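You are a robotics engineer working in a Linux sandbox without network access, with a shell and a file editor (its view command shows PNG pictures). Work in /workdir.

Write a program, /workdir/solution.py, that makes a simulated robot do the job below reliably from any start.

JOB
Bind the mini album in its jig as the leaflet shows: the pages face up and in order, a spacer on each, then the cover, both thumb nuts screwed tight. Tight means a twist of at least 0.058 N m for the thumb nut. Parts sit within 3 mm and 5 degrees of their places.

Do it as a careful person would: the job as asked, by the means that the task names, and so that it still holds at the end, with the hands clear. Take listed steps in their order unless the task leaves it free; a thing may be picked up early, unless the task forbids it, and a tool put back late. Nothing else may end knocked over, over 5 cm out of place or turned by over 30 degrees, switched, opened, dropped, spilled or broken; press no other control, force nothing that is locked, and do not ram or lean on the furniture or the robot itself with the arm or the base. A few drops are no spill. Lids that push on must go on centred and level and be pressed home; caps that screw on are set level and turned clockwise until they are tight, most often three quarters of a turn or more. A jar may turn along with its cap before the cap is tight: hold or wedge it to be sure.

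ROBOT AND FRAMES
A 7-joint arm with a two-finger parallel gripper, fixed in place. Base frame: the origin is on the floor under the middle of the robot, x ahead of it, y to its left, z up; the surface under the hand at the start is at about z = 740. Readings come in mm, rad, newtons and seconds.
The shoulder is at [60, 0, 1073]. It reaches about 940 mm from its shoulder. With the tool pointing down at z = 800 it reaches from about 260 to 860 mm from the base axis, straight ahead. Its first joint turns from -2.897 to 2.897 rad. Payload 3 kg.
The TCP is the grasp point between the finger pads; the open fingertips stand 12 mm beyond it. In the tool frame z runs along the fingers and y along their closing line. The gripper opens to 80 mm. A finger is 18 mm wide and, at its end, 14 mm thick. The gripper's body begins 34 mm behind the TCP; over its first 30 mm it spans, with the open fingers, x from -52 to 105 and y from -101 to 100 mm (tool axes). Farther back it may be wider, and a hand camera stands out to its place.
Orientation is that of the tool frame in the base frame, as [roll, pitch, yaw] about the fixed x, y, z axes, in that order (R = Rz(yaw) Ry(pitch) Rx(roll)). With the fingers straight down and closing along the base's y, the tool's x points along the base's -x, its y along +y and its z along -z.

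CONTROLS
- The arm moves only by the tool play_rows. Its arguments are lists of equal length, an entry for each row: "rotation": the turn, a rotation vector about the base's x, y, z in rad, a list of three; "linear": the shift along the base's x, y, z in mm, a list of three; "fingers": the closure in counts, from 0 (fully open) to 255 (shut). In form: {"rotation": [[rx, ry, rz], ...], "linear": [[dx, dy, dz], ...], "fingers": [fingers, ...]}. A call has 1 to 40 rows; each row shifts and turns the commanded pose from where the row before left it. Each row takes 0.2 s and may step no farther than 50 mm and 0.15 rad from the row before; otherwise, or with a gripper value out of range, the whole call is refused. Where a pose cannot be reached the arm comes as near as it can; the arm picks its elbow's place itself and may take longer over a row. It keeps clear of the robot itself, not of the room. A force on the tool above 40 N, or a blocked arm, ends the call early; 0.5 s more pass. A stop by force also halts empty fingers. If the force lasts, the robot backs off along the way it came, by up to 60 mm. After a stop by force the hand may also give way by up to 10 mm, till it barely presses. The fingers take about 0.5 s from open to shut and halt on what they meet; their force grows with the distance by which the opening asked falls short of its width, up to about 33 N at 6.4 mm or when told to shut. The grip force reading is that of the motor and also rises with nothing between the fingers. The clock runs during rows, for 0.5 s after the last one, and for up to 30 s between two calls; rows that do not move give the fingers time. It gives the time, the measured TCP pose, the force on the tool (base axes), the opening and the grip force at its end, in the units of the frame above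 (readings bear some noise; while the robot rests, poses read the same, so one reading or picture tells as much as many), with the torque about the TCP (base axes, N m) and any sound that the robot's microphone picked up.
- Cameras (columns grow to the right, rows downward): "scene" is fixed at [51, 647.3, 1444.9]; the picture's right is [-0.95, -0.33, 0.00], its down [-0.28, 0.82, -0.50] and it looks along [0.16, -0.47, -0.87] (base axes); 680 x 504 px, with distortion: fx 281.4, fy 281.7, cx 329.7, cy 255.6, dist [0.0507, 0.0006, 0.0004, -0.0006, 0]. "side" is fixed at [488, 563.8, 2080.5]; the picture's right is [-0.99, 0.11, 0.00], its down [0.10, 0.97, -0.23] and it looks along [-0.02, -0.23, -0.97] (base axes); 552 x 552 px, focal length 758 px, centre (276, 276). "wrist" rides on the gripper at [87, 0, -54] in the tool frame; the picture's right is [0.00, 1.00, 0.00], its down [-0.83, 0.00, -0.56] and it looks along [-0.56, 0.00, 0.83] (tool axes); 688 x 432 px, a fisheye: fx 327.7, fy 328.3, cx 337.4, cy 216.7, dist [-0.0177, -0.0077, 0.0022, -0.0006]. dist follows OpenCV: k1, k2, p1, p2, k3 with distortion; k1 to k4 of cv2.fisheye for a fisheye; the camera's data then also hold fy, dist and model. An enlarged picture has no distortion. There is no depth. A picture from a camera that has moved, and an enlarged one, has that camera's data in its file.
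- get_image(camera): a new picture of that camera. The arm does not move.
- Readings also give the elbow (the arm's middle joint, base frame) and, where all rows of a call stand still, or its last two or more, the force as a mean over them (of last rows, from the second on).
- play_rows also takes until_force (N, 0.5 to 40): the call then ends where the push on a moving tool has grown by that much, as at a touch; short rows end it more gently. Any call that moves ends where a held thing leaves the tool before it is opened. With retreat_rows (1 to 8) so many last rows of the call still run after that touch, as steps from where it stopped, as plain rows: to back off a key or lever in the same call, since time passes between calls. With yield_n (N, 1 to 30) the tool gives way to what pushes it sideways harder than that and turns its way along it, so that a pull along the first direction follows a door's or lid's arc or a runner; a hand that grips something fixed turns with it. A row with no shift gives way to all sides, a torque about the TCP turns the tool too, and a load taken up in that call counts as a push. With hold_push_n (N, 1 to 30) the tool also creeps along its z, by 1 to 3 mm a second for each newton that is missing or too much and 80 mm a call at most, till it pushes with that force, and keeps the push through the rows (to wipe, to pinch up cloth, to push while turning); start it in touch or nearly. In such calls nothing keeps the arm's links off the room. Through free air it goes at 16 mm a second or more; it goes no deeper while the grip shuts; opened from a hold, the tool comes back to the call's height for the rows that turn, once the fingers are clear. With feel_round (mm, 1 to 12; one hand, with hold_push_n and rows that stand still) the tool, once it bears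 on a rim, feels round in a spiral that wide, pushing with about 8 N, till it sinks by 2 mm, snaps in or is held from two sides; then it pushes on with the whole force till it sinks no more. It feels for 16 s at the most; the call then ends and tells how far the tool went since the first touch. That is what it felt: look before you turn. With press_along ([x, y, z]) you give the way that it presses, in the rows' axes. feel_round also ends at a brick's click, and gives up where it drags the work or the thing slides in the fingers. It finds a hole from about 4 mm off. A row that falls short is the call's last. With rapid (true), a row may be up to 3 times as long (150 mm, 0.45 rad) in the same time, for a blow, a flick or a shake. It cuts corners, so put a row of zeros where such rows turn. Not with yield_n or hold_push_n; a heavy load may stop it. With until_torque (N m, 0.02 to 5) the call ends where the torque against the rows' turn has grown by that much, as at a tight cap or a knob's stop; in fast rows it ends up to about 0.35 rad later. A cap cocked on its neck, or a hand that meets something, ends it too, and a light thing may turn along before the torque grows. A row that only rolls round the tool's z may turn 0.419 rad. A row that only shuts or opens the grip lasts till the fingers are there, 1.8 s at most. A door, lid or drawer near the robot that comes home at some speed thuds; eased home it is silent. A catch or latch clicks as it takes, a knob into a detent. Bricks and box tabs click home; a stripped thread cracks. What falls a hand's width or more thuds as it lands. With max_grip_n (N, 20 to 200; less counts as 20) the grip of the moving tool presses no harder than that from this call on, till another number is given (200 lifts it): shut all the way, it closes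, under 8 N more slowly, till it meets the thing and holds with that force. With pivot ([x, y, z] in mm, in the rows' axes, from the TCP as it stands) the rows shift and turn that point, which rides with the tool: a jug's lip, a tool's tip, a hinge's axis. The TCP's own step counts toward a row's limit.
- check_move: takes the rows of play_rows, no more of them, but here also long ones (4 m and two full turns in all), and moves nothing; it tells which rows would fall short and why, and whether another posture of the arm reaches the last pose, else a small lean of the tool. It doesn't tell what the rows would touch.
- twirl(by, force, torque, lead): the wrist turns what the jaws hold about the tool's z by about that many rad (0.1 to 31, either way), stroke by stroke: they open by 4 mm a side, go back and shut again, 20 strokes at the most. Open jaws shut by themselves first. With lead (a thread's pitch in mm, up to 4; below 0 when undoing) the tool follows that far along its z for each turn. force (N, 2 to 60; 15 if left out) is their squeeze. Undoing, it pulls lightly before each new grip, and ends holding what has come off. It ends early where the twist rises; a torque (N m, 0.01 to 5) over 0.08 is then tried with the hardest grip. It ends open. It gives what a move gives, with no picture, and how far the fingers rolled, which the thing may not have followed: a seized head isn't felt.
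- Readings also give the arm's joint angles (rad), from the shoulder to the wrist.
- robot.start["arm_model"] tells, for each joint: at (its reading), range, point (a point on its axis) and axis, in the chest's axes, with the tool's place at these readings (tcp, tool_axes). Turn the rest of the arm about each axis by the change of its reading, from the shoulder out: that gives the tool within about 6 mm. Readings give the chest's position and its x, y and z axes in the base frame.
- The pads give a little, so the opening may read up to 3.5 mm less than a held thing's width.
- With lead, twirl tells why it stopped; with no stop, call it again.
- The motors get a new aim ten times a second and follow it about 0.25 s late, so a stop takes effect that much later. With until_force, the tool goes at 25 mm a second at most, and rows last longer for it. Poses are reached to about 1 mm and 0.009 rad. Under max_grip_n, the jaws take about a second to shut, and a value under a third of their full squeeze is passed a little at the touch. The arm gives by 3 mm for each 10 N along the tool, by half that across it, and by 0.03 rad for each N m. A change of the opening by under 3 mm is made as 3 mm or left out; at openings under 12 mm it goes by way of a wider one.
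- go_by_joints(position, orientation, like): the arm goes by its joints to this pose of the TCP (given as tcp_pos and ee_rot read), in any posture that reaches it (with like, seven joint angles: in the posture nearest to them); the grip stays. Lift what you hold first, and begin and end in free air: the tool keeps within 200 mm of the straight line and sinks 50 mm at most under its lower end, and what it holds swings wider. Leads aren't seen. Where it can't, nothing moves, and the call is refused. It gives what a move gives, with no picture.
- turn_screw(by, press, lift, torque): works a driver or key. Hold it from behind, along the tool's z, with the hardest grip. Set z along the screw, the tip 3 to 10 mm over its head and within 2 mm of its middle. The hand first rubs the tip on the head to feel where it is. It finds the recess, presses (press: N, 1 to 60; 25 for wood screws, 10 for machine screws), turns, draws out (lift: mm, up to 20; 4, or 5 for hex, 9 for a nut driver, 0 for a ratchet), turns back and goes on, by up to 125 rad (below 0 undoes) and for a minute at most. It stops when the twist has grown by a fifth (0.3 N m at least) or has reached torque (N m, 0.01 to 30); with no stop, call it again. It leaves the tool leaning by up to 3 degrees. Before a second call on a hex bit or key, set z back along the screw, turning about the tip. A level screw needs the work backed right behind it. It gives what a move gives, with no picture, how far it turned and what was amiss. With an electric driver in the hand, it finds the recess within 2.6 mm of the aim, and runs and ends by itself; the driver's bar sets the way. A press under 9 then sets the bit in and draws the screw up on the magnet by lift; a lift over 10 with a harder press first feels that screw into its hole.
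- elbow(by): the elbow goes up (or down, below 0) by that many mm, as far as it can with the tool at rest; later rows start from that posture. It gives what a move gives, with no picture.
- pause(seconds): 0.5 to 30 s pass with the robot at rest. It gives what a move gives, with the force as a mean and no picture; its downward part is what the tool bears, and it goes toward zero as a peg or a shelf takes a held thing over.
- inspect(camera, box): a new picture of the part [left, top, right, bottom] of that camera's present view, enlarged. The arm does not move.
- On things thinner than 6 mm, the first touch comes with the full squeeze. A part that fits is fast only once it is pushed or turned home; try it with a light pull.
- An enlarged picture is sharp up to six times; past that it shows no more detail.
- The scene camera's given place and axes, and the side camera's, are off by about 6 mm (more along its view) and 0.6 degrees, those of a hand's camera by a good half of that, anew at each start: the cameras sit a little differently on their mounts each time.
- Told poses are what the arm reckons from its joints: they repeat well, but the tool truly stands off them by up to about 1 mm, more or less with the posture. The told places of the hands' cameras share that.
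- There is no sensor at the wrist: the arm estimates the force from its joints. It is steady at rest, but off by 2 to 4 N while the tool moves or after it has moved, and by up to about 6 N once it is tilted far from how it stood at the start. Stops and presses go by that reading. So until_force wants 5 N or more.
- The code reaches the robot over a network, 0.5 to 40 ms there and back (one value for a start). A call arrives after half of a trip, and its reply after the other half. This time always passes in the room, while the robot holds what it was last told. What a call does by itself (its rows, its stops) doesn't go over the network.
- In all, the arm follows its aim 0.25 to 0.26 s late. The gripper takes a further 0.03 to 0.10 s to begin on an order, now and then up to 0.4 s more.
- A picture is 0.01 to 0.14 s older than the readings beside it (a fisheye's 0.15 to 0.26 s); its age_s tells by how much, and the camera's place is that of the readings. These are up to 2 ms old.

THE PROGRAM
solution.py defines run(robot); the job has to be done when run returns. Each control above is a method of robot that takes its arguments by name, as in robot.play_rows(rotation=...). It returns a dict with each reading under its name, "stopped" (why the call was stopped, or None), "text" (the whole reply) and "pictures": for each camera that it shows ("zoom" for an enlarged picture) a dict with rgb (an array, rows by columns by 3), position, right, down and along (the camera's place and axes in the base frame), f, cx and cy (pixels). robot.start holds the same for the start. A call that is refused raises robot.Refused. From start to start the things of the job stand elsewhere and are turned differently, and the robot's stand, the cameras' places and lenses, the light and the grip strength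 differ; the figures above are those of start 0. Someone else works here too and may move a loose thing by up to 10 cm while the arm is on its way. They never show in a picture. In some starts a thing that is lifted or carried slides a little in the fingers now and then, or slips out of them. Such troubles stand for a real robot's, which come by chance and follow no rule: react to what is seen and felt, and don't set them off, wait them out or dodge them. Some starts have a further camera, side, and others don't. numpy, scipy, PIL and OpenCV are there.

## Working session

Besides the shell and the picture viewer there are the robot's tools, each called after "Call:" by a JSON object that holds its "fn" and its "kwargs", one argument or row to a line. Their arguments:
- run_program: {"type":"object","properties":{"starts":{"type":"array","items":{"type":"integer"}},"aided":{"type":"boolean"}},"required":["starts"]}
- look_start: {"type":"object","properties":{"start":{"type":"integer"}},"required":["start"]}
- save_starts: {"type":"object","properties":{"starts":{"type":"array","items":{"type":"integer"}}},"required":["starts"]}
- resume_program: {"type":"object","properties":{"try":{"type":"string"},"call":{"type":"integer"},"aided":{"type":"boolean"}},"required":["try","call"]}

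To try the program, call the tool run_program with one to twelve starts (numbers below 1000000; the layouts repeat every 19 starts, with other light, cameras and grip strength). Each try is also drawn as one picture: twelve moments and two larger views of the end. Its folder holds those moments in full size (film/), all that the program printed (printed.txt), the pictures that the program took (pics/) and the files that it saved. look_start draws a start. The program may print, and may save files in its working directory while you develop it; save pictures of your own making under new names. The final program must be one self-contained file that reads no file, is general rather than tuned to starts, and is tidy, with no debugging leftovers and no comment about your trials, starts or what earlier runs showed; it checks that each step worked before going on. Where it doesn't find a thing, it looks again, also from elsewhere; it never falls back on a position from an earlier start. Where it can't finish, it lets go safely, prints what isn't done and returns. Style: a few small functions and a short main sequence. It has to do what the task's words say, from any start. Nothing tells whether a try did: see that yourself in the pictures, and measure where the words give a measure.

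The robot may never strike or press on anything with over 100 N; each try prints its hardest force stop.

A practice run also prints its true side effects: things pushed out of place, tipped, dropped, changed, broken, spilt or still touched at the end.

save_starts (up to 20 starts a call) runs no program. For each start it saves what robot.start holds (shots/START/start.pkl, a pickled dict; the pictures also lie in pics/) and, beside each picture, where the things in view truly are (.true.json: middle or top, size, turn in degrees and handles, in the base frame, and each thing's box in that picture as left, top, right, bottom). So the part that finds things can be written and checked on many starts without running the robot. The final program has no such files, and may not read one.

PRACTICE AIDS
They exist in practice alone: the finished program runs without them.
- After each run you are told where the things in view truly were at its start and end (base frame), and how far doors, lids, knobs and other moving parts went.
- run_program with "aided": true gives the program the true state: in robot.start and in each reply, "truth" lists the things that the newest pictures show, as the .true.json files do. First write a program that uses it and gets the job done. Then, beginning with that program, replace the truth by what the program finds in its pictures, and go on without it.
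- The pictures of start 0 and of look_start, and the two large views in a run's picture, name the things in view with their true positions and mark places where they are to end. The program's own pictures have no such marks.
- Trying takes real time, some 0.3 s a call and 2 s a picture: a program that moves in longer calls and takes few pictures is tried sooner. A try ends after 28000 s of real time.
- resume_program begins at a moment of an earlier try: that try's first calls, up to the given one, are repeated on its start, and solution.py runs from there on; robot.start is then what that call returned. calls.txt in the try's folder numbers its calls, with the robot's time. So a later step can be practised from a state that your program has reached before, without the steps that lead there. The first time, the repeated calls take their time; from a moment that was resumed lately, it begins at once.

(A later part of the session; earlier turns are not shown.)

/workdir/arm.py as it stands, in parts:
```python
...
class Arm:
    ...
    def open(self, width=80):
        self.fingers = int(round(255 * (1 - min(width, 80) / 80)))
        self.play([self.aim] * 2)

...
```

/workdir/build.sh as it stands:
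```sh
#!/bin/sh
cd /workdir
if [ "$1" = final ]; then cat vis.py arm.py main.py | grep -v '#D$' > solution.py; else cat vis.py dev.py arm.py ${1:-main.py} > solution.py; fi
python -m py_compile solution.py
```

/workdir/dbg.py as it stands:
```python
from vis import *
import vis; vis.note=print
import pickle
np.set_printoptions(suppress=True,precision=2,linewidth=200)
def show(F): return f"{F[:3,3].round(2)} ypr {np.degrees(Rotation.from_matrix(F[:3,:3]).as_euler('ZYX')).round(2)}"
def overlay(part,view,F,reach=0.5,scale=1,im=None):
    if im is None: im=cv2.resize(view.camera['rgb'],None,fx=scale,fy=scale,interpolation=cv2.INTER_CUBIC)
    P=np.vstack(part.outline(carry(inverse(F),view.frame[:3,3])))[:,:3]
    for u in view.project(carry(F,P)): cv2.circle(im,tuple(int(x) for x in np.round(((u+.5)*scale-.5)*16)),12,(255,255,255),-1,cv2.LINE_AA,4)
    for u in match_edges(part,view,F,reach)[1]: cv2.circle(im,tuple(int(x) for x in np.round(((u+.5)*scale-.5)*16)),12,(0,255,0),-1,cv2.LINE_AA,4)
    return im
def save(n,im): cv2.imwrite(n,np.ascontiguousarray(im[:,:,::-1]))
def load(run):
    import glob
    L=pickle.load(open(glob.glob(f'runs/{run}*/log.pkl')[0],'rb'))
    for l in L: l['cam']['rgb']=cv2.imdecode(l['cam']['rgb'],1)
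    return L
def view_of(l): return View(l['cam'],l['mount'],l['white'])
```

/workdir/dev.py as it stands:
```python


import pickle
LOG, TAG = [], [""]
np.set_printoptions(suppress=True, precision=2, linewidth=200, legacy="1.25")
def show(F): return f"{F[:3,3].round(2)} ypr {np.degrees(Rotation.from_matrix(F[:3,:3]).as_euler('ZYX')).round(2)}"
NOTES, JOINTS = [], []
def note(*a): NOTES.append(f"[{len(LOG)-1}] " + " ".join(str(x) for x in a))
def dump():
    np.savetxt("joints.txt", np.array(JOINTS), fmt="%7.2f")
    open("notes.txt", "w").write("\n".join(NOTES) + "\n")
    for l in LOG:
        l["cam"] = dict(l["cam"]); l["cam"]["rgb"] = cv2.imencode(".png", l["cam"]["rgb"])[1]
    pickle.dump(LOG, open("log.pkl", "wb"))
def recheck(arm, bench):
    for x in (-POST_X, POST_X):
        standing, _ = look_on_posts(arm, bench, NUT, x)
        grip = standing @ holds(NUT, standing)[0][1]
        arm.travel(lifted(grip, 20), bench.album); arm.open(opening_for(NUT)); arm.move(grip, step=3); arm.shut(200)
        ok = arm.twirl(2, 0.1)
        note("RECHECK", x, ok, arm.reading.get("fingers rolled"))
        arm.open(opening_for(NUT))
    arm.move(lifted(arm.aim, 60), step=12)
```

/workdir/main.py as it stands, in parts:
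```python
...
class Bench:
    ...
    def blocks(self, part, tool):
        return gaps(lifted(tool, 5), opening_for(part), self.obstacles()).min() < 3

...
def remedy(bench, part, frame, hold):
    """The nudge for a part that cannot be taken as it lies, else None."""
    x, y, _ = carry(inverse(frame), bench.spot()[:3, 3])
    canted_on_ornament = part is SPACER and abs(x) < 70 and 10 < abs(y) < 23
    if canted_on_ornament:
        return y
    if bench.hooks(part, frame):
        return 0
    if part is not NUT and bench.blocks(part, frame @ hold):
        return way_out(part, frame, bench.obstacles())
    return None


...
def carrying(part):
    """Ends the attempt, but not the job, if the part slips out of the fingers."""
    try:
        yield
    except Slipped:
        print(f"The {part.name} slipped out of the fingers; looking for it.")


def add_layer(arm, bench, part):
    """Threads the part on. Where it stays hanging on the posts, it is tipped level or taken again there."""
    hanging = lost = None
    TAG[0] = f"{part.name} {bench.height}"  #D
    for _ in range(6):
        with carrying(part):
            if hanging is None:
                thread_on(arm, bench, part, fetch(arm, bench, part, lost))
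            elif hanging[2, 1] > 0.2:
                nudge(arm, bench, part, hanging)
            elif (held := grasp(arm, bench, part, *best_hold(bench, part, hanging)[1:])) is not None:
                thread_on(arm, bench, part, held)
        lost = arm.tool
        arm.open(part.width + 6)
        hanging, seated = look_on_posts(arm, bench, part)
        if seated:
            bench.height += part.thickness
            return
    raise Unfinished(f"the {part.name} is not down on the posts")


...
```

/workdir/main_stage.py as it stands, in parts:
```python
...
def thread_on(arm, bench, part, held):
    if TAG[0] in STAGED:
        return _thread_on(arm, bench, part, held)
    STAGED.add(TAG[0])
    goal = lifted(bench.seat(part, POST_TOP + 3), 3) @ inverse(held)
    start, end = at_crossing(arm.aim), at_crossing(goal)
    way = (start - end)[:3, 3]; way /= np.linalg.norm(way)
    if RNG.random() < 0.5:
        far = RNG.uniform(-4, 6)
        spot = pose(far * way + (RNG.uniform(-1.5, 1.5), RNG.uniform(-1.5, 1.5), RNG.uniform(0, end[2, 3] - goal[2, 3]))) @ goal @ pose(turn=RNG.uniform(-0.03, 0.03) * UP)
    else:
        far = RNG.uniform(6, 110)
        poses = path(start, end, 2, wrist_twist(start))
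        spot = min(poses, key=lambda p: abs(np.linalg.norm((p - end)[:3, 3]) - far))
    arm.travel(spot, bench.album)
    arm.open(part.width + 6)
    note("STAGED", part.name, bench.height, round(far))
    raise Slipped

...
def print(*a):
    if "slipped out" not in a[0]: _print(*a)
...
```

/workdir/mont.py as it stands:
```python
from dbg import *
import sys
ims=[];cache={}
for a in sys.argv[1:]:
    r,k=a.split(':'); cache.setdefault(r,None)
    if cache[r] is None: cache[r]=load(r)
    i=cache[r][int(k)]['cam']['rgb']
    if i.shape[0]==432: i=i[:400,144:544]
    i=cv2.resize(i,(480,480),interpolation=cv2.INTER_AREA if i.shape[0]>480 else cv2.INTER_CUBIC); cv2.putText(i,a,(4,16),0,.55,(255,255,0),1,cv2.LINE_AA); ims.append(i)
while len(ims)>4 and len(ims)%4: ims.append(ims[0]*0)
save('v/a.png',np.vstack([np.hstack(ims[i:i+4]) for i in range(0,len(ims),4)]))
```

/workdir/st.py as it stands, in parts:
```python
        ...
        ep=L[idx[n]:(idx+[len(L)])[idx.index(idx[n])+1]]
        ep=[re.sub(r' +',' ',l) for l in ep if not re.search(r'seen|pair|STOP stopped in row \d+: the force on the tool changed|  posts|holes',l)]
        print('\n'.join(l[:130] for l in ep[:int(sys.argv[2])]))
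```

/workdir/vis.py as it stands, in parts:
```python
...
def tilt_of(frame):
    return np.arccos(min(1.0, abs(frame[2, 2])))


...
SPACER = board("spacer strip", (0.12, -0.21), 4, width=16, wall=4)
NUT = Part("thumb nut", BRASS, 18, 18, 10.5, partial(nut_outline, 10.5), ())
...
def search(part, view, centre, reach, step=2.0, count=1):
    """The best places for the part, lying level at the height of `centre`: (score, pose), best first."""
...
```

```bash
cd /workdir && cat > ep.py <<'E'
import sys,glob,re,numpy as np
def nums(s): return [np.array(x.split(),float) for x in re.findall(r'\[([-\d. e]+)\]',s)[1:]]
def I(a): return ','.join(str(int(round(x))) for x in a)
lim=int(sys.argv[2])
for f in sorted(glob.glob(f'runs/{sys.argv[1]}*/notes.txt')):
    L=open(f).read().split('\n'); eps=[]
    for l in L:
        k=l.split(']')[0][1:]
        if 'STAGED' in l: eps.append([l.split('STAGED ')[1]])
        elif 'left the' in l: eps.append(['NATURAL'])
        elif not eps: continue
        elif ' hold ' in l: n=nums(l); eps[-1].append(f'| {k}:({I(n[0])};{I(n[1])}) g{n[2][0]:.0f}')
        elif ' touch ' in l: eps[-1].append(f't{nums(l)[0][2]:.0f}')
        elif ' slid ' in l: eps[-1].append('s'+l.split()[2].split('.')[0])
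        elif ' close ' in l and float(re.search(r' ([\d.]+) \[',l)[1])<.55: eps[-1].append('noclose')
        elif 'at grip' in l: eps[-1].append(f'G{np.linalg.norm(nums(l)[0]):.0f}')
        elif 'FAILED' in l: eps[-1].append('F'+l.split()[-1].split('.')[0])
        elif 'as far as' in l: eps[-1].append('reach')
        elif ' level ' in l: eps[-1].append('.')
        elif 'PLACED' in l:
            n=nums(l); q=max(map(float,re.findall(r'\[([\d., ]+)\] [\d.]+$',l)[0].split(',')))
            if q>.45: eps[-1].append(f'P{k}({I(n[0])};{n[1][2]:.0f})')
    print('==',f.split('/')[1],len(eps),open(f.replace('notes','printed')).read().strip()[:60])
    for e in eps:
        if sum(x[0] in '|P' for x in e)>=lim: print(' ',' '.join(e).replace(' .','.')[:420])
E
python ep.py 058 6
```

```text
== 058_start235 9 Stopped: no spacer strip could be found and taken
  spacer strip 20 102 | 72:(3,-82,-6;7,0,0) g8 G7 F19 | 74:(8,-83,11;6,0,0) g12 G5 F20 | 77:(2,-81,-5;5,0,0) g10 t3 s-25 | 78:(6,-106,-3;8,0,0) g29 G1.... P84(0,0,0;-0) | 85:(-228,-11,-1;2,0,0) g122 G0
== 058_start237 13 Stopped: the album cover is not down on the posts
  star page 6 -3 P32(-3,0,19;41) t-12 s0 | 34:(0,-11,10;0,0,0) g-1 G3 F68 | 36:(0,-11,9;0,0,0) g-1 G4 F68 | 38:(-1,-11,9;0,0,0) g-0 t-1 s4 | 39:(0,-10,9;0,0,0) g-0 G2.... P45(0,0,0;0) | 46:(-7,-138,-4;-11,0,0) g57 G0
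  flower page 24 2 P140(-3,-3,7;23) t-1 s0 | 142:(-2,-11,27;0,0,0) g-0 G2.... P148(0,0,0;-0) | 149:(-5,-62,-16;0,0,0) g-6 t2 s-25 | 150:(-6,-87,-14;-1,0,0) g17 G2 F0 | 152:(-7,-88,-7;-1,4,0) g18 G3 F20 | 154:(-8,-89,-2;-4,-13,1) g18 t-4 s-25 | 155:(-7,-88,-6;-1,5,0) g17 G0 F0 | 157:(-4,-87,-11;-1,-1,0) g17 G0
  album cover 30 3 P172(1,-2,5;14) t-0 s0 P173(1,-2,5;14) t-0 s0 P174(2,-3,5;14) t-0 s0 P175(1,-4,5;14) t0 s0 P176(1,-5,4;14) t0 s0 P177(1,-6,4;15)
== 058_start238 8 Stopped: no spacer strip could be found and taken
  star page 6 -1 P34(-1,2,19;42) t-3 s0 | 36:(-1,-10,9;0,0,0) g-2 G3 F67 | 38:(0,-10,9;0,0,0) g-2 G4 F68 | 40:(-1,-10,9;0,0,0) g-1 t-0 s4 | 41:(-1,-9,8;0,0,0) g-1 G2.... P47(0,0,0;0) | 48:(-28,-128,-4;-3,0,0) g54 G1
  spacer strip 14 106 | 73:(-14,-86,-10;2,0,0) g16 G11 F20 | 75:(-12,-87,-10;2,0,0) g16 G11 F19 | 77:(-14,-87,-13;1,1,0) g16 t-2 s-25 | 78:(-6,-67,-8;6,11,0) g-3 t-7 s-25 | 79:(-9,-89,-5;4,5,0) g18 G3 F0 | 81:(-4,-90,-7;3,-3,0) g19 G4 F19 | 83:(-14,-112,-11;-2,-7,0) g40 G4 F19 | 85:(-11,-113,-10;-3,-2,0) g40 G3 F20 | 87:(-8,-90,-7;3,4,0) g20 t-8 s17 | 88:(-11,-75,-6;0,-12,0) g5 G1..... P95(0,0,0;0) | 96:(208,21,-5;6,0,
  butterfly page 18 0 P98(1,-1,11;30) t-2 s0 P99(2,-2,11;30) t-2 s0 | 101:(3,-10,22;0,0,0) g0 G2.... P107(0,0,0;0) | 108:(-14,-112,-4;-3,0,0) g40 G3 F20 | 110:(-10,-113,-3;-3,0,0) g40 G3 F19 | 112:(-14,-112,-8;-3,3,0) g40 t-6 s25 | 113:(-8,-88,-7;-1,13,0) g18 G0
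  spacer strip 20 59 | 116:(-8,-38,4;0,0,0) g-6 t4 s-25 | 117:(-2,-46,30;-2,-11,0) g1 noclose | 119:(-8,-38,2;0,0,0) g-6 G24 F20 | 121:(-8,-38,3;0,0,0) g-6 t1 s-25 | 122:(-35,-273,-2;-4,0,0) g198 reach | 123:(-33,-272,-2;-3,0,0) g198 reach | 124:(-34,-272,-4;-4,0,0) g198 reach | 128:(-35,-273,-3;-4,0,0) g198 reach | 129:(-33,-271,-1;-4,0,0) g196 reach
== 058_start244 3 Stopped: no star page could be found and taken
  NATURAL | 33:(49,-57,-2;-4,2,25) g4 G8 F67 | 35:(49,-57,-3;-4,2,25) g3 G8 F67 | 37:(49,-56,-3;-4,2,25) g3 t13 s-25 | 38:(49,-59,-4;-3,1,25) g1 G10 F67 | 40:(49,-59,-4;-3,1,24) g2 G9 F67 | 42:(49,-60,-4;-2,2,24) g-1 t11 s-25 | 43:(48,-62,-5;0,0,24) g-0 G11 F69 | 45:(48,-62,-5;0,1,24) g-0 G10 F67 | 47:(48,-62,-5;0,0,24) g0 t12 s-25 | 48:(48,-62,-5;0,1,24) g0 G11 F67 | 50:(48,-63,-5;0,0,24) g-1 G23 F67 | 52:(48,-62,-6;0
== 058_start245 11 Stopped: no album cover could be found and taken
  album cover 30 24 | 119:(23,-11,31;1,0,0) g-3 t-1 s-25 | 120:(27,-49,3;0,0,42) g-6 t17 s-25 | 121:(27,-50,2;0,0,42) g-5 t17 s-25 | 122:(26,-50,2;0,-1,42) g-5 G34 F67 | 124:(28,-49,0;0,-1,45) g-6 t21 s-25 | 125:(27,-48,2;0,0,45) g-6 t20 s-25 | 126:(28,-48,1;0,0,45) g-5 G32 F67 | 128:(28,-48,1;0,1,46) g-6 t22 s-25 | 130:(27,-48,3;0,-1,46) g-3 t21 s-25
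```

```bash
cd /workdir && python - <<'E'
def sub(f,a,b):
    t=open(f).read(); assert t.count(a)==1,(f,a); open(f,'w').write(t.replace(a,b))
sub('main.py','''    if part is not NUT and bench.blocks(part, frame @ hold):
''','''    if (part is SPACER or tilt_of(frame) > 0.2) and bench.blocks(part, frame @ hold):
''')
sub('main.py','''    for _ in range(6):
        with carrying(part):''','''    for attempt in range(7):
        with carrying(part):''')
sub('main.py','''elif hanging[2, 1] > 0.2:''','''elif hanging[2, 1] > 0.2 and attempt % 3:''')
E
python mont.py 058_start244:34 058_start245:123 058_start237:173 058_start238:120 058_start235:72 058_start235:73 058_start238:73 058_start238:74
```

```text
(no output)
```

View /workdir/v/a.png

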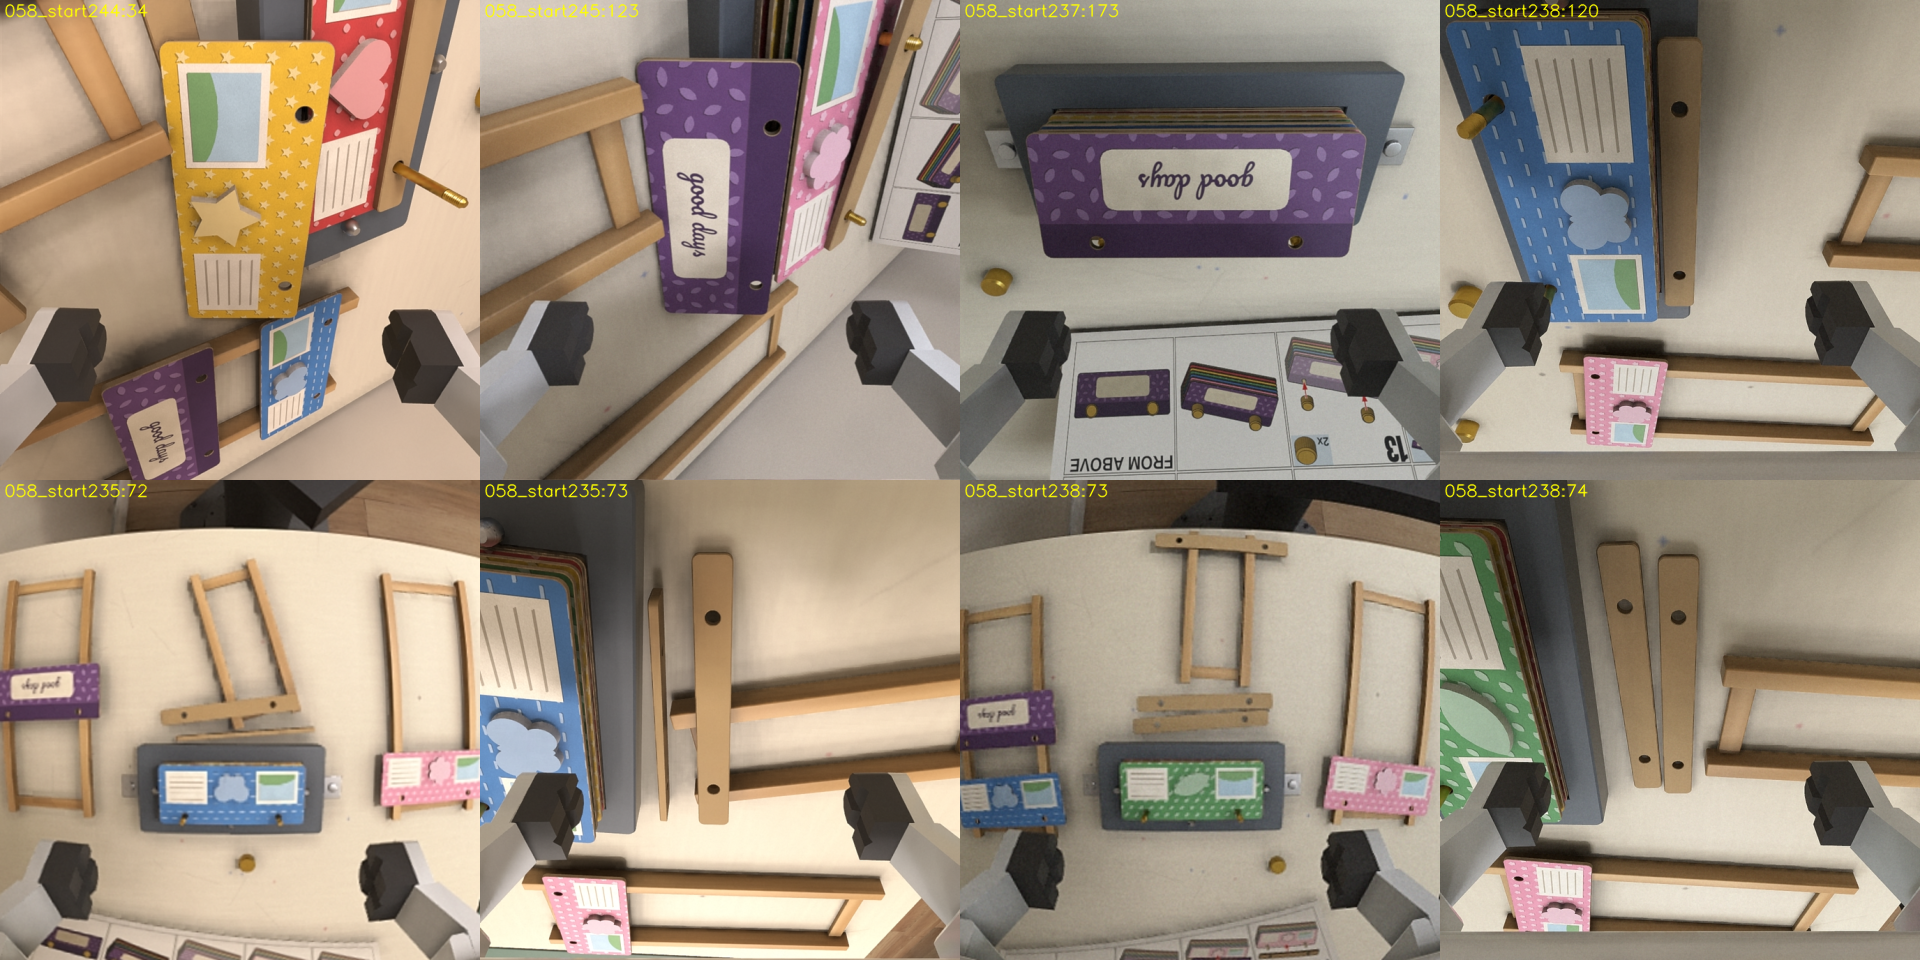

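```bash
cd /workdir && sed -i 's/    if TAG\[0\] in STAGED:/    if TAG[0] not in STAGED and RNG.random() < 0.4: STAGED.add(TAG[0])\n    if TAG[0] in STAGED:/' stage2.py && (cat main.py stage2.py; echo "SEED = 1") > main_stage.py; ./build.sh main_stage.py; echo ok
```

```text
ok
```

Call:
{"fn": "run_program", "kwargs": {
  "starts": [236,239,240,242,243,246],
  "aided": true
}}

```text
start 236: the program ran to its end; ended at 1549 s after 683 calls; force stops 2, the hardest at 40 N; side effects: album back was pushed out of place; picture: runs/059_start236/film.png
truly, at the start (base frame, mm): heart page middle [441.0, 444.0, 755.0], turned -35.0 degrees; spacer strip middle [502.0, 153.0, 754.0], turned -23.0 degrees; star page middle [636.0, 36.0, 755.0], turned -56.0 degrees; spacer strip middle [515.0, 185.0, 754.0], turned -23.0 degrees; leaf page middle [388.0, 372.0, 755.0], turned -38.0 degrees; spacer strip middle [528.0, 216.0, 754.0], turned -23.0 degrees; butterfly page middle [779.0, 146.0, 755.0], turned -50.0 degrees; spacer strip middle [542.0, 247.0, 754.0], turned -23.0 degrees; flower page middle [495.0, 516.0, 755.0], turned -39.0 degrees; spacer strip middle [555.0, 279.0, 754.0], turned -23.0 degrees; album cover middle [708.0, 91.0, 753.0], turned -52.0 degrees; thumb nut middle [739.0, 359.0, 746.0], turned -83.0 degrees; thumb nut middle [824.0, 221.0, 746.0], turned -60.0 degrees; page rest middle [441.0, 444.0, 746.0], turned -37.0 degrees; spacer rest middle [528.0, 216.0, 746.0], turned -23.0 degrees; album back middle [630.0, 329.0, 778.0], turned -45.0 degrees
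truly, at the end (base frame, mm): heart page middle [575.0, 273.0, 758.0], turned -43.0 degrees; spacer strip middle [635.0, 334.0, 758.0], turned -33.0 degrees; star page middle [574.0, 273.0, 763.0], turned -43.0 degrees; spacer strip middle [589.0, 289.0, 776.0], turned -43.0 degrees; leaf page middle [575.0, 273.0, 769.0], turned -43.0 degrees; spacer strip middle [589.0, 288.0, 770.0], turned -43.0 degrees; butterfly page middle [575.0, 273.0, 775.0], turned -43.0 degrees; spacer strip middle [589.0, 288.0, 759.0], turned -43.0 degrees; flower page middle [575.0, 274.0, 781.0], turned -43.0 degrees; spacer strip middle [589.0, 288.0, 764.0], turned -43.0 degrees; album cover middle [708.0, 91.0, 753.0], turned -52.0 degrees; thumb nut middle [739.0, 359.0, 746.0], turned -83.0 degrees; thumb nut middle [824.0, 221.0, 746.0], turned -60.0 degrees; album back middle [575.0, 273.0, 774.0], turned -43.0 degrees; spacer rest middle [528.0, 216.0, 746.0], turned -23.0 degrees; page rest middle [708.0, 91.0, 746.0], turned -53.0 degrees
Stopped: no spacer strip could be found and taken

start 239: the program ran to its end; ended at 926 s after 458 calls; force stops 3, the hardest at 40 N; side effects: none; picture: runs/059_start239/film.png
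truly, at the start (base frame, mm): heart page middle [408.0, 21.0, 755.0], turned -81.0 degrees; spacer strip middle [313.0, -175.0, 754.0], turned -82.0 degrees; star page middle [320.0, -450.0, 755.0], turned -87.0 degrees; spacer strip middle [347.0, -170.0, 754.0], turned -82.0 degrees; leaf page middle [319.0, 10.0, 755.0], turned -84.0 degrees; spacer strip middle [380.0, -166.0, 754.0], turned -82.0 degrees; butterfly page middle [499.0, -430.0, 755.0], turned -81.0 degrees; spacer strip middle [414.0, -161.0, 754.0], turned -82.0 degrees; flower page middle [497.0, 31.0, 755.0], turned -85.0 degrees; spacer strip middle [448.0, -157.0, 754.0], turned -82.0 degrees; album cover middle [410.0, -440.0, 753.0], turned -83.0 degrees; thumb nut middle [617.0, -266.0, 746.0], turned 136.0 degrees; thumb nut middle [461.0, -276.0, 746.0], turned -70.0 degrees; page rest middle [408.0, 21.0, 746.0], turned -83.0 degrees; spacer rest middle [380.0, -166.0, 746.0], turned -82.0 degrees; album back middle [528.0, -213.0, 778.0], turned -90.0 degrees
truly, at the end (base frame, mm): heart page middle [529.0, -213.0, 762.0], turned -90.0 degrees; spacer strip middle [550.0, -214.0, 780.0], turned -90.0 degrees; star page middle [529.0, -214.0, 768.0], turned -90.0 degrees; spacer strip middle [500.0, -210.0, 780.0], turned -94.0 degrees; leaf page middle [529.0, -213.0, 773.0], turned -90.0 degrees; spacer strip middle [550.0, -213.0, 774.0], turned -90.0 degrees; butterfly page middle [529.0, -213.0, 779.0], turned -90.0 degrees; spacer strip middle [549.0, -213.0, 769.0], turned -90.0 degrees; flower page middle [529.0, -213.0, 785.0], turned -90.0 degrees; spacer strip middle [549.0, -214.0, 763.0], turned -90.0 degrees; album cover middle [410.0, -440.0, 753.0], turned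 -83.0 degrees; thumb nut middle [617.0, -266.0, 746.0], turned 136.0 degrees; thumb nut middle [461.0, -276.0, 746.0], turned -70.0 degrees; album back middle [529.0, -213.0, 778.0], turned -90.0 degrees; page rest middle [410.0, -440.0, 746.0], turned -84.0 degrees; spacer rest middle [381.0, -166.0, 746.0], turned -82.0 degrees
Stopped: no spacer strip could be found and taken

start 240: the program ran to its end; ended at 391 s after 214 calls; force stops 0; side effects: none; picture: runs/059_start240/film.png
truly, at the start (base frame, mm): heart page middle [244.0, 491.0, 755.0], turned -43.0 degrees; spacer strip middle [359.0, 151.0, 754.0], turned -22.0 degrees; star page middle [495.0, 59.0, 755.0], turned -47.0 degrees; spacer strip middle [371.0, 183.0, 754.0], turned -22.0 degrees; leaf page middle [180.0, 427.0, 755.0], turned -46.0 degrees; spacer strip middle [384.0, 214.0, 754.0], turned -22.0 degrees; butterfly page middle [620.0, 188.0, 755.0], turned -41.0 degrees; spacer strip middle [396.0, 246.0, 754.0], turned -22.0 degrees; flower page middle [307.0, 555.0, 755.0], turned -47.0 degrees; spacer strip middle [409.0, 278.0, 754.0], turned -22.0 degrees; album cover middle [558.0, 124.0, 753.0], turned -43.0 degrees; thumb nut middle [486.0, 470.0, 746.0], turned -115.0 degrees; thumb nut middle [711.0, 389.0, 746.0], turned -80.0 degrees; spacer rest middle [384.0, 214.0, 746.0], turned -22.0 degrees; page rest middle [558.0, 124.0, 746.0], turned -44.0 degrees; album back middle [453.0, 364.0, 778.0], turned -45.0 degrees
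truly, at the end (base frame, mm): heart page middle [462.0, 370.0, 768.0], turned -51.0 degrees; spacer strip middle [359.0, 151.0, 754.0], turned -22.0 degrees; star page middle [495.0, 59.0, 755.0], turned -47.0 degrees; spacer strip middle [371.0, 183.0, 754.0], turned -22.0 degrees; leaf page middle [180.0, 427.0, 755.0], turned -46.0 degrees; spacer strip middle [384.0, 214.0, 754.0], turned -22.0 degrees; butterfly page middle [620.0, 188.0, 755.0], turned -41.0 degrees; spacer strip middle [396.0, 246.0, 754.0], turned -22.0 degrees; flower page middle [307.0, 555.0, 755.0], turned -47.0 degrees; spacer strip middle [473.0, 379.0, 772.0], turned -42.0 degrees; album cover middle [558.0, 124.0, 753.0], turned -43.0 degrees; thumb nut middle [486.0, 470.0, 746.0], turned -115.0 degrees; thumb nut middle [711.0, 389.0, 746.0], turned -80.0 degrees; album back middle [460.0, 369.0, 784.0], turned -51.0 degrees; spacer rest middle [384.0, 214.0, 746.0], turned -22.0 degrees; leaflet middle [562.0, 590.0, 873.0], turned -48.0 degrees
Stopped: the spacer strip is not down on the posts

start 242: the program ran to its end; ended at 935 s after 442 calls; force stops 0; side effects: none; picture: runs/059_start242/film.png
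truly, at the start (base frame, mm): heart page middle [387.0, 378.0, 755.0], turned -44.0 degrees; spacer strip middle [368.0, 148.0, 754.0], turned -56.0 degrees; star page middle [639.0, 22.0, 755.0], turned -47.0 degrees; spacer strip middle [396.0, 167.0, 754.0], turned -56.0 degrees; leaf page middle [322.0, 315.0, 755.0], turned -47.0 degrees; spacer strip middle [424.0, 186.0, 754.0], turned -56.0 degrees; butterfly page middle [764.0, 151.0, 755.0], turned -41.0 degrees; spacer strip middle [452.0, 205.0, 754.0], turned -56.0 degrees; flower page middle [451.0, 440.0, 755.0], turned -48.0 degrees; spacer strip middle [480.0, 225.0, 754.0], turned -56.0 degrees; album cover middle [702.0, 86.0, 753.0], turned -43.0 degrees; thumb nut middle [245.0, 379.0, 746.0], turned -103.0 degrees; thumb nut middle [540.0, 110.0, 746.0], turned 158.0 degrees; page rest middle [387.0, 378.0, 746.0], turned -46.0 degrees; album back middle [559.0, 258.0, 778.0], turned -45.0 degrees; spacer rest middle [424.0, 186.0, 746.0], turned -56.0 degrees
truly, at the end (base frame, mm): heart page middle [559.0, 258.0, 762.0], turned -45.0 degrees; spacer strip middle [574.0, 272.0, 775.0], turned -45.0 degrees; star page middle [560.0, 257.0, 768.0], turned -45.0 degrees; spacer strip middle [574.0, 272.0, 769.0], turned -45.0 degrees; leaf page middle [559.0, 257.0, 774.0], turned -45.0 degrees; spacer strip middle [469.0, 198.0, 745.0], turned -54.0 degrees; butterfly page middle [559.0, 257.0, 779.0], turned -45.0 degrees; spacer strip middle [574.0, 272.0, 763.0], turned -45.0 degrees; flower page middle [451.0, 440.0, 755.0], turned -48.0 degrees; spacer strip middle [476.0, 209.0, 742.0], turned -47.0 degrees; album cover middle [702.0, 86.0, 753.0], turned -43.0 degrees; thumb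 nut middle [245.0, 379.0, 746.0], turned -103.0 degrees; thumb nut middle [540.0, 110.0, 746.0], turned 158.0 degrees; spacer rest middle [360.0, 140.0, 746.0], turned -53.0 degrees; album back middle [559.0, 257.0, 778.0], turned -45.0 degrees; page rest middle [387.0, 378.0, 746.0], turned -46.0 degrees
Stopped: no spacer strip could be found and taken

start 243: the program ran to its end; ended at 753 s after 346 calls; force stops 0; side effects: none; picture: runs/059_start243/film.png
truly, at the start (base frame, mm): heart page middle [383.0, -209.0, 755.0], turned -139.0 degrees; spacer strip middle [174.0, -274.0, 754.0], turned -127.0 degrees; star page middle [10.0, -488.0, 755.0], turned -141.0 degrees; spacer strip middle [202.0, -295.0, 754.0], turned -127.0 degrees; leaf page middle [326.0, -140.0, 755.0], turned -142.0 degrees; spacer strip middle [229.0, -315.0, 754.0], turned -127.0 degrees; butterfly page middle [131.0, -621.0, 755.0], turned -135.0 degrees; spacer strip middle [256.0, -336.0, 754.0], turned -127.0 degrees; flower page middle [440.0, -279.0, 755.0], turned -143.0 degrees; spacer strip middle [283.0, -357.0, 754.0], turned -127.0 degrees; album cover middle [71.0, -554.0, 753.0], turned -137.0 degrees; thumb nut middle [307.0, -540.0, 746.0], turned -48.0 degrees; thumb nut middle [106.0, -351.0, 746.0], turned 149.0 degrees; page rest middle [71.0, -554.0, 746.0], turned -138.0 degrees; spacer rest middle [229.0, -315.0, 746.0], turned -127.0 degrees; album back middle [293.0, -453.0, 778.0], turned -135.0 degrees
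truly, at the end (base frame, mm): heart page middle [294.0, -453.0, 762.0], turned -135.0 degrees; spacer strip middle [166.0, -264.0, 754.0], turned -127.0 degrees; star page middle [293.0, -452.0, 768.0], turned -135.0 degrees; spacer strip middle [193.0, -285.0, 754.0], turned -127.0 degrees; leaf page middle [269.0, -385.0, 759.0], turned -131.0 degrees; spacer strip middle [220.0, -305.0, 754.0], turned -127.0 degrees; butterfly page middle [131.0, -621.0, 755.0], turned -135.0 degrees; spacer strip middle [308.0, -467.0, 763.0], turned -135.0 degrees; flower page middle [440.0, -279.0, 755.0], turned -143.0 degrees; spacer strip middle [308.0, -467.0, 769.0], turned -135.0 degrees; album cover middle [71.0, -554.0, 753.0], turned -137.0 degrees; thumb nut middle [307.0, -540.0, 746.0], turned -48.0 degrees; thumb nut middle [106.0, -351.0, 746.0], turned 149.0 degrees; album back middle [293.0, -453.0, 778.0], turned -135.0 degrees; spacer rest middle [220.0, -306.0, 746.0], turned -127.0 degrees; page rest middle [383.0, -209.0, 746.0], turned -141.0 degrees
Stopped: no leaf page could be found and taken

start 246: the program ran to its end; ended at 700 s after 341 calls; force stops 0; side effects: none; picture: runs/059_start246/film.png
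truly, at the start (base frame, mm): heart page middle [382.0, 455.0, 755.0], turned -56.0 degrees; spacer strip middle [421.0, 144.0, 754.0], turned -41.0 degrees; star page middle [590.0, 36.0, 755.0], turned -53.0 degrees; spacer strip middle [444.0, 170.0, 754.0], turned -41.0 degrees; leaf page middle [306.0, 407.0, 755.0], turned -59.0 degrees; spacer strip middle [466.0, 195.0, 754.0], turned -41.0 degrees; butterfly page middle [729.0, 151.0, 755.0], turned -47.0 degrees; spacer strip middle [489.0, 221.0, 754.0], turned -41.0 degrees; flower page middle [458.0, 502.0, 755.0], turned -60.0 degrees; spacer strip middle [511.0, 246.0, 754.0], turned -41.0 degrees; album cover middle [660.0, 93.0, 753.0], turned -49.0 degrees; thumb nut middle [619.0, 402.0, 746.0], turned 36.0 degrees; thumb nut middle [782.0, 210.0, 746.0], turned -19.0 degrees; spacer rest middle [466.0, 195.0, 746.0], turned -41.0 degrees; page rest middle [660.0, 93.0, 746.0], turned -50.0 degrees
truly, at the end (base frame, mm): heart page middle [560.0, 328.0, 762.0], turned -45.0 degrees; spacer strip middle [419.0, 140.0, 754.0], turned -40.0 degrees; star page middle [560.0, 329.0, 768.0], turned -45.0 degrees; spacer strip middle [575.0, 344.0, 769.0], turned -45.0 degrees; leaf page middle [474.0, 330.0, 755.0], turned -45.0 degrees; spacer strip middle [465.0, 193.0, 754.0], turned -41.0 degrees; butterfly page middle [729.0, 151.0, 755.0], turned -47.0 degrees; spacer strip middle [615.0, 379.0, 742.0], turned -42.0 degrees; flower page middle [458.0, 502.0, 755.0], turned -60.0 degrees; spacer strip middle [575.0, 344.0, 763.0], turned -45.0 degrees; album cover middle [660.0, 93.0, 753.0], turned -49.0 degrees; thumb nut middle [619.0, 402.0, 746.0], turned 36.0 degrees; thumb nut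 middle [782.0, 210.0, 746.0], turned -19.0 degrees; album back middle [560.0, 329.0, 778.0], turned -45.0 degrees; spacer rest middle [463.0, 191.0, 746.0], turned -40.0 degrees; page rest middle [382.0, 455.0, 746.0], turned -58.0 degrees
Stopped: no leaf page could be found and taken
```

```bash
cd /workdir && python ep.py 059 5
```

```text
== 059_start236 8 Stopped: no spacer strip could be found and taken
  spacer strip 2 2 P21(-2,0,35;-0) G0.... P27(0,0,0;-0) | 28:(211,-202,-3;-10,0,0) g103 G0.... P34(0,0,1;0) | 35:(-17,-89,-2;22,0,0) g14 G0
  NATURAL | 59:(7,-152,-3;22,0,0) g62 G0..... P66(0,0,0;-0) | 67:(235,-24,-4;-5,0,0) g94 G0.... P73(0,0,0;0) | 74:(21,-183,-3;22,0,0) g86 G0
  spacer strip 20 6 | 77:(2,8,27;-2,0,-1) g-1 t1 s-15 | 78:(9,-3,22;-1,0,0) g-2 t6 s-25 | 79:(0,-28,24;-1,-1,0) g0 t3 s20 | 80:(1,-15,28;0,-1,-2) g-1 G0.... P86(0,0,0;-0) | 87:(-227,37,-3;7,0,0) g96 G0.... P93(0,0,0;-0) | 94:(34,-215,-4;22,0,0) g112 G0
  NATURAL | 97:(-4,30,30;-2,0,0) g-2 t12 s25 | 98:(3,30,28;-10,0,0) g-2 t2 s25 | 100:(1,26,27;-9,0,0) g-4 G5 F20 | 102:(1,28,22;-14,-10,-1) g-6 t8 s-25 | 103:(-1,7,28;-12,0,0) g-2 t3 s-14 | 104:(0,-7,31;-12,2,0) g-2 G0.... | 111:(1,21,2;0,0,0) g-7 t1 s-25 | 112:(0,-4,1;0,0,0) g-6 t0 s-25 | 113:(1,-20,-1;0,0,0) g-7 t2 s12 | 114:(-7,-23,29;0,0,0) g-0 t-12 s14 | 115:(0,-11,1;0,0,0) g-6 G1...
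  NATURAL | 121:(0,18,1;-1,0,0) g-6 t7 s25 | 122:(-1,18,1;0,0,0) g-6 t7 s25 | 123:(-1,17,3;0,0,0) g-5 G3 F20 | 125:(0,18,2;-1,0,0) g-5 t6 s25 | 126:(-1,18,3;0,0,0) g-5 t5 s25 | 127:(0,18,3;0,0,0) g-4 G2.. | 132:(1,20,4;0,0,0) g-7 t-1 s-25 | 133:(1,-3,3;4,0,0) g-6 t-1 s25 | 134:(0,14,1;4,0,0) g-7 t1 s-22 | 135:(0,-6,1;7,0,0) g-6 t0 s25 | 136:(0,11,1;9,0,0) g-6 G4 F20 | 138:(12,6,26;10,0,0) g-4 t-12 s-11 | 139:(0,11,2;9,
== 059_start239 7 Stopped: no spacer strip could be found and taken
  heart page 0 46 | 12:(-40,-22,7;1,0,0) g3 G2.... P18(0,0,0;0) | 19:(-56,-78,-3;7,0,0) g8 G0.... P25(0,0,0;-0) | 26:(237,-207,-5;4,0,0) g96 G0
  spacer strip 20 3 | 72:(0,5,26;-6,1,0) g-2 t2 s-13 | 73:(-4,-3,20;-3,4,0) g-2 t8 s-25 | 74:(-3,-28,21;-4,-1,0) g-5 t3 s20 | 75:(-3,-27,24;-4,1,-1) g0 t-0 s19 | 76:(-38,-215,-3;8,0,0) g129 G3.............. | 93:(-38,-216,-3;7,0,0) g130 G0..... P100(0,0,0;0) | 101:(-244,-32,-5;5,0,0) g138 G1.... P107(0,0,0;-0) | 111:(1,-30,4;0,0,0) g-6 t26 s21 | 117:(1,-29,4;0,0,0) g-6 t26 s21
== 059_start240 2 Stopped: the spacer strip is not down on the posts
  heart page 0 -4 P11(5,-2,20;45) t-1 s0 P12(4,-7,15;32) t-12 s0 | 14:(5,-12,7;1,0,0) g3 G0.... P20(0,0,1;0) | 21:(30,-93,-2;23,0,0) g17 G0
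  spacer strip 2 -1 | 24:(10,37,2;-1,0,0) g-4 t33 s-25 | 25:(-27,31,13;-9,-9,1) g6 G1.............. P41(1,0,13;-0) G4 F20 P43(0,0,13;-0) G4 F20 P45(0,0,13;-0) G4 F20 P47(0,0,13;-0) G4 F19 P49(0,0,13;-0) G4 F19 P51(0,0,13;-0)
== 059_start242 6 Stopped: no spacer strip could be found and taken
  spacer strip 8 73 | 45:(-16,-57,2;-28,0,0) g-1 G3 F19 | 47:(-15,-58,7;-27,9,0) g-1 G1 F0 | 49:(-51,-179,-2;-11,0,0) g99 G1.... P55(0,0,0;-0) | 56:(-207,-127,-5;-2,0,0) g99 G0.... P62(0,0,0;-0) | 63:(-17,-61,3;-23,0,0) g-0 G3 F0 | 66:(-18,-65,-8;-24,0,0) g-5 t8 s-25 | 68:(-62,-222,-4;-11,0,0) g144 G1
  spacer strip 14 32 | 71:(-7,-10,20;-1,0,0) g-1 G0.... P77(0,0,0;-0) | 78:(221,69,-4;4,0,0) g31 G1.... P84(0,0,0;1) | 85:(-25,-78,-2;-20,0,0) g10 G1
  spacer strip 20 109 | 88:(-20,-65,-1;-8,0,0) g-5 t-9 s-25 | 89:(-22,-88,-6;-9,0,0) g15 noclose G9 F20 | 91:(-21,-88,-11;-8,0,0) g16 G8 F20 | 93:(-22,-78,-11;3,14,1) g7 t1 s-25 | 94:(-22,-113,-11;-8,0,0) g37 noclose G8 F20 | 96:(-21,-112,-9;-8,0,0) g37 G7 F19 | 98:(-23,-111,-2;-8,0,0) g34 t-9 s25 | 99:(-18,-88,-6;-8,0,0) g17 noclose G1 F0 | 101:(-20,-106,-14;-10,0,0) g27 G4 F20 | 104:(-20,-106,-12;-9,0,0) g33 G8 F20 |
== 059_start243 4 Stopped: no leaf page could be found and taken
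  heart page 0 5 P11(-4,-3,20;45) t-13 s0 | 13:(-3,-12,7;-1,0,0) g3 G0.... P19(0,0,0;-0) | 20:(-55,-111,-3;8,0,0) g35 G1..... P27(-1,0,0;-0) | 28:(226,-175,-4;-5,0,0) g99 G1
  spacer strip 8 35 P40(0,0,-1;-0) | 41:(-17,-10,19;4,0,0) g3 G0 F0 | 43:(-22,-7,8;4,0,0) g-4 t8 s25 | 44:(-19,9,16;1,0,0) g1 t-0 s-17 | 45:(-19,-5,14;2,0,0) g-2 t2 s4 | 46:(-20,-2,18;1,0,0) g3 G1..... P53(0,0,0;0) | 54:(-243,-198,-5;-7,0,0) g120 G1
  leaf page 12 38 | 57:(-27,-41,3;-6,0,0) g-4 G9 F68 | 59:(-28,-40,6;-6,2,21) g0 G10 F68 | 61:(-28,-42,7;-5,2,22) g2 t10 s-25 | 62:(-30,-64,-1;4,0,0) g-6 G6 F67 | 64:(-29,-65,-1;4,0,0) g-4 G4 F67 | 66:(-29,-64,-2;4,0,0) g-6 t8 s25 | 67:(-29,-65,-1;4,0,0) g-6 G10 F67 | 69:(-29,-64,-1;4,0,0) g-5 G4 F67 | 71:(-30,-65,0;4,0,0) g-5 t6 s25 | 72:(-30,-65,-1;4,0,0) g-5 G5 F67 | 74:(-29,-65,-1;4,0,0) g-5 G6 F67 | 76:(-30,-64,-3
== 059_start246 3 Stopped: no leaf page could be found and taken
  spacer strip 8 1 P35(0,0,-2;-0) | 36:(-9,38,2;-2,0,0) g-5 t43 s-25 | 37:(30,-195,-3;4,0,0) g121 G1............... P54(0,0,-2;-0) | 55:(34,-195,-5;4,0,0) g120 G1.... P61(0,0,0;-0) | 62:(-235,-125,-4;-14,0,0) g99 G0
  leaf page 12 71 | 65:(-63,-57,-2;2,-1,27) g-0 G11 F67 | 67:(-63,-57,-2;2,0,28) g-0 G11 F68 | 69:(-63,-58,-2;2,0,28) g8 t13 s-25 | 70:(-63,-59,-3;2,1,29) g-0 G13 F69 | 72:(-63,-59,-4;1,0,28) g-0 t14 s-25 | 73:(-62,-58,-4;1,0,26) g7 t13 s-25 | 74:(-62,-60,-6;0,1,26) g-2 t14 s-25 | 75:(-63,-58,-4;0,1,26) g-2 t14 s-25 | 76:(-62,-61,-4;0,1,26) g-2 G11 F69 | 78:(-62,-60,-5;0,1,26) g-3 t13 s-25 | 79:(-62,-60,-4;0,1,25) g6 G
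```

```bash
cd /workdir && grep -E '^\[(9[5-9]|10[0-9]|110)\]' runs/059_start236/notes.txt | grep -E 'STOP|slid|posts' | grep -v 'force on the tool changed' | sed -E 's/stopped in row//' | cut -c1-150; grep -E 'STOP' runs/059_start239/notes.txt | grep -v 'force on the tool changed' | cut -c1-170; python mont.py 059_start236:96 059_start236:101 059_start236:105 059_start236:110 059_start240:23 059_start240:26 059_start246:35 059_start239:111
```

```text
[95] STOP  10: the held thing left the tool; the commanded pose is now the measured on [646.5, 342.4, 825.8] [0.4, -0.4, 0.6] 0.0 730.0
[96]   posts [-0.12  0.1  -1.82] 0.57
[97] slid 25.0 [0.9, -0.4, 1.5]
[98] slid 25.0 [-0.5, -0.5, 1.6]
[102] slid -25.0 [4.5, -0.1, 5.0]
[103] slid -14.5 [3.8, 1.0, 5.0]
[110]   posts [-0.  0. -0.] 0.0
[74] STOP stopped in row 3: the force on the tool passed its limit at 40 N (the readings are from af [506.6, -212.0, 794.3] [0.7, 1.5, 0.2] 0.0 631.8
[111] STOP stopped in row 4: the force on the tool passed its limit at 40 N (the readings are from af [506.4, -214.1, 800.2] [-1.0, 0.8, 0.7] 9.9 851.1
[117] STOP stopped in row 5: the force on the tool passed its limit at 40 N (the readings are from af [508.8, -214.2, 800.6] [0.3, 1.4, 0.7] 2.6 905.8
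```

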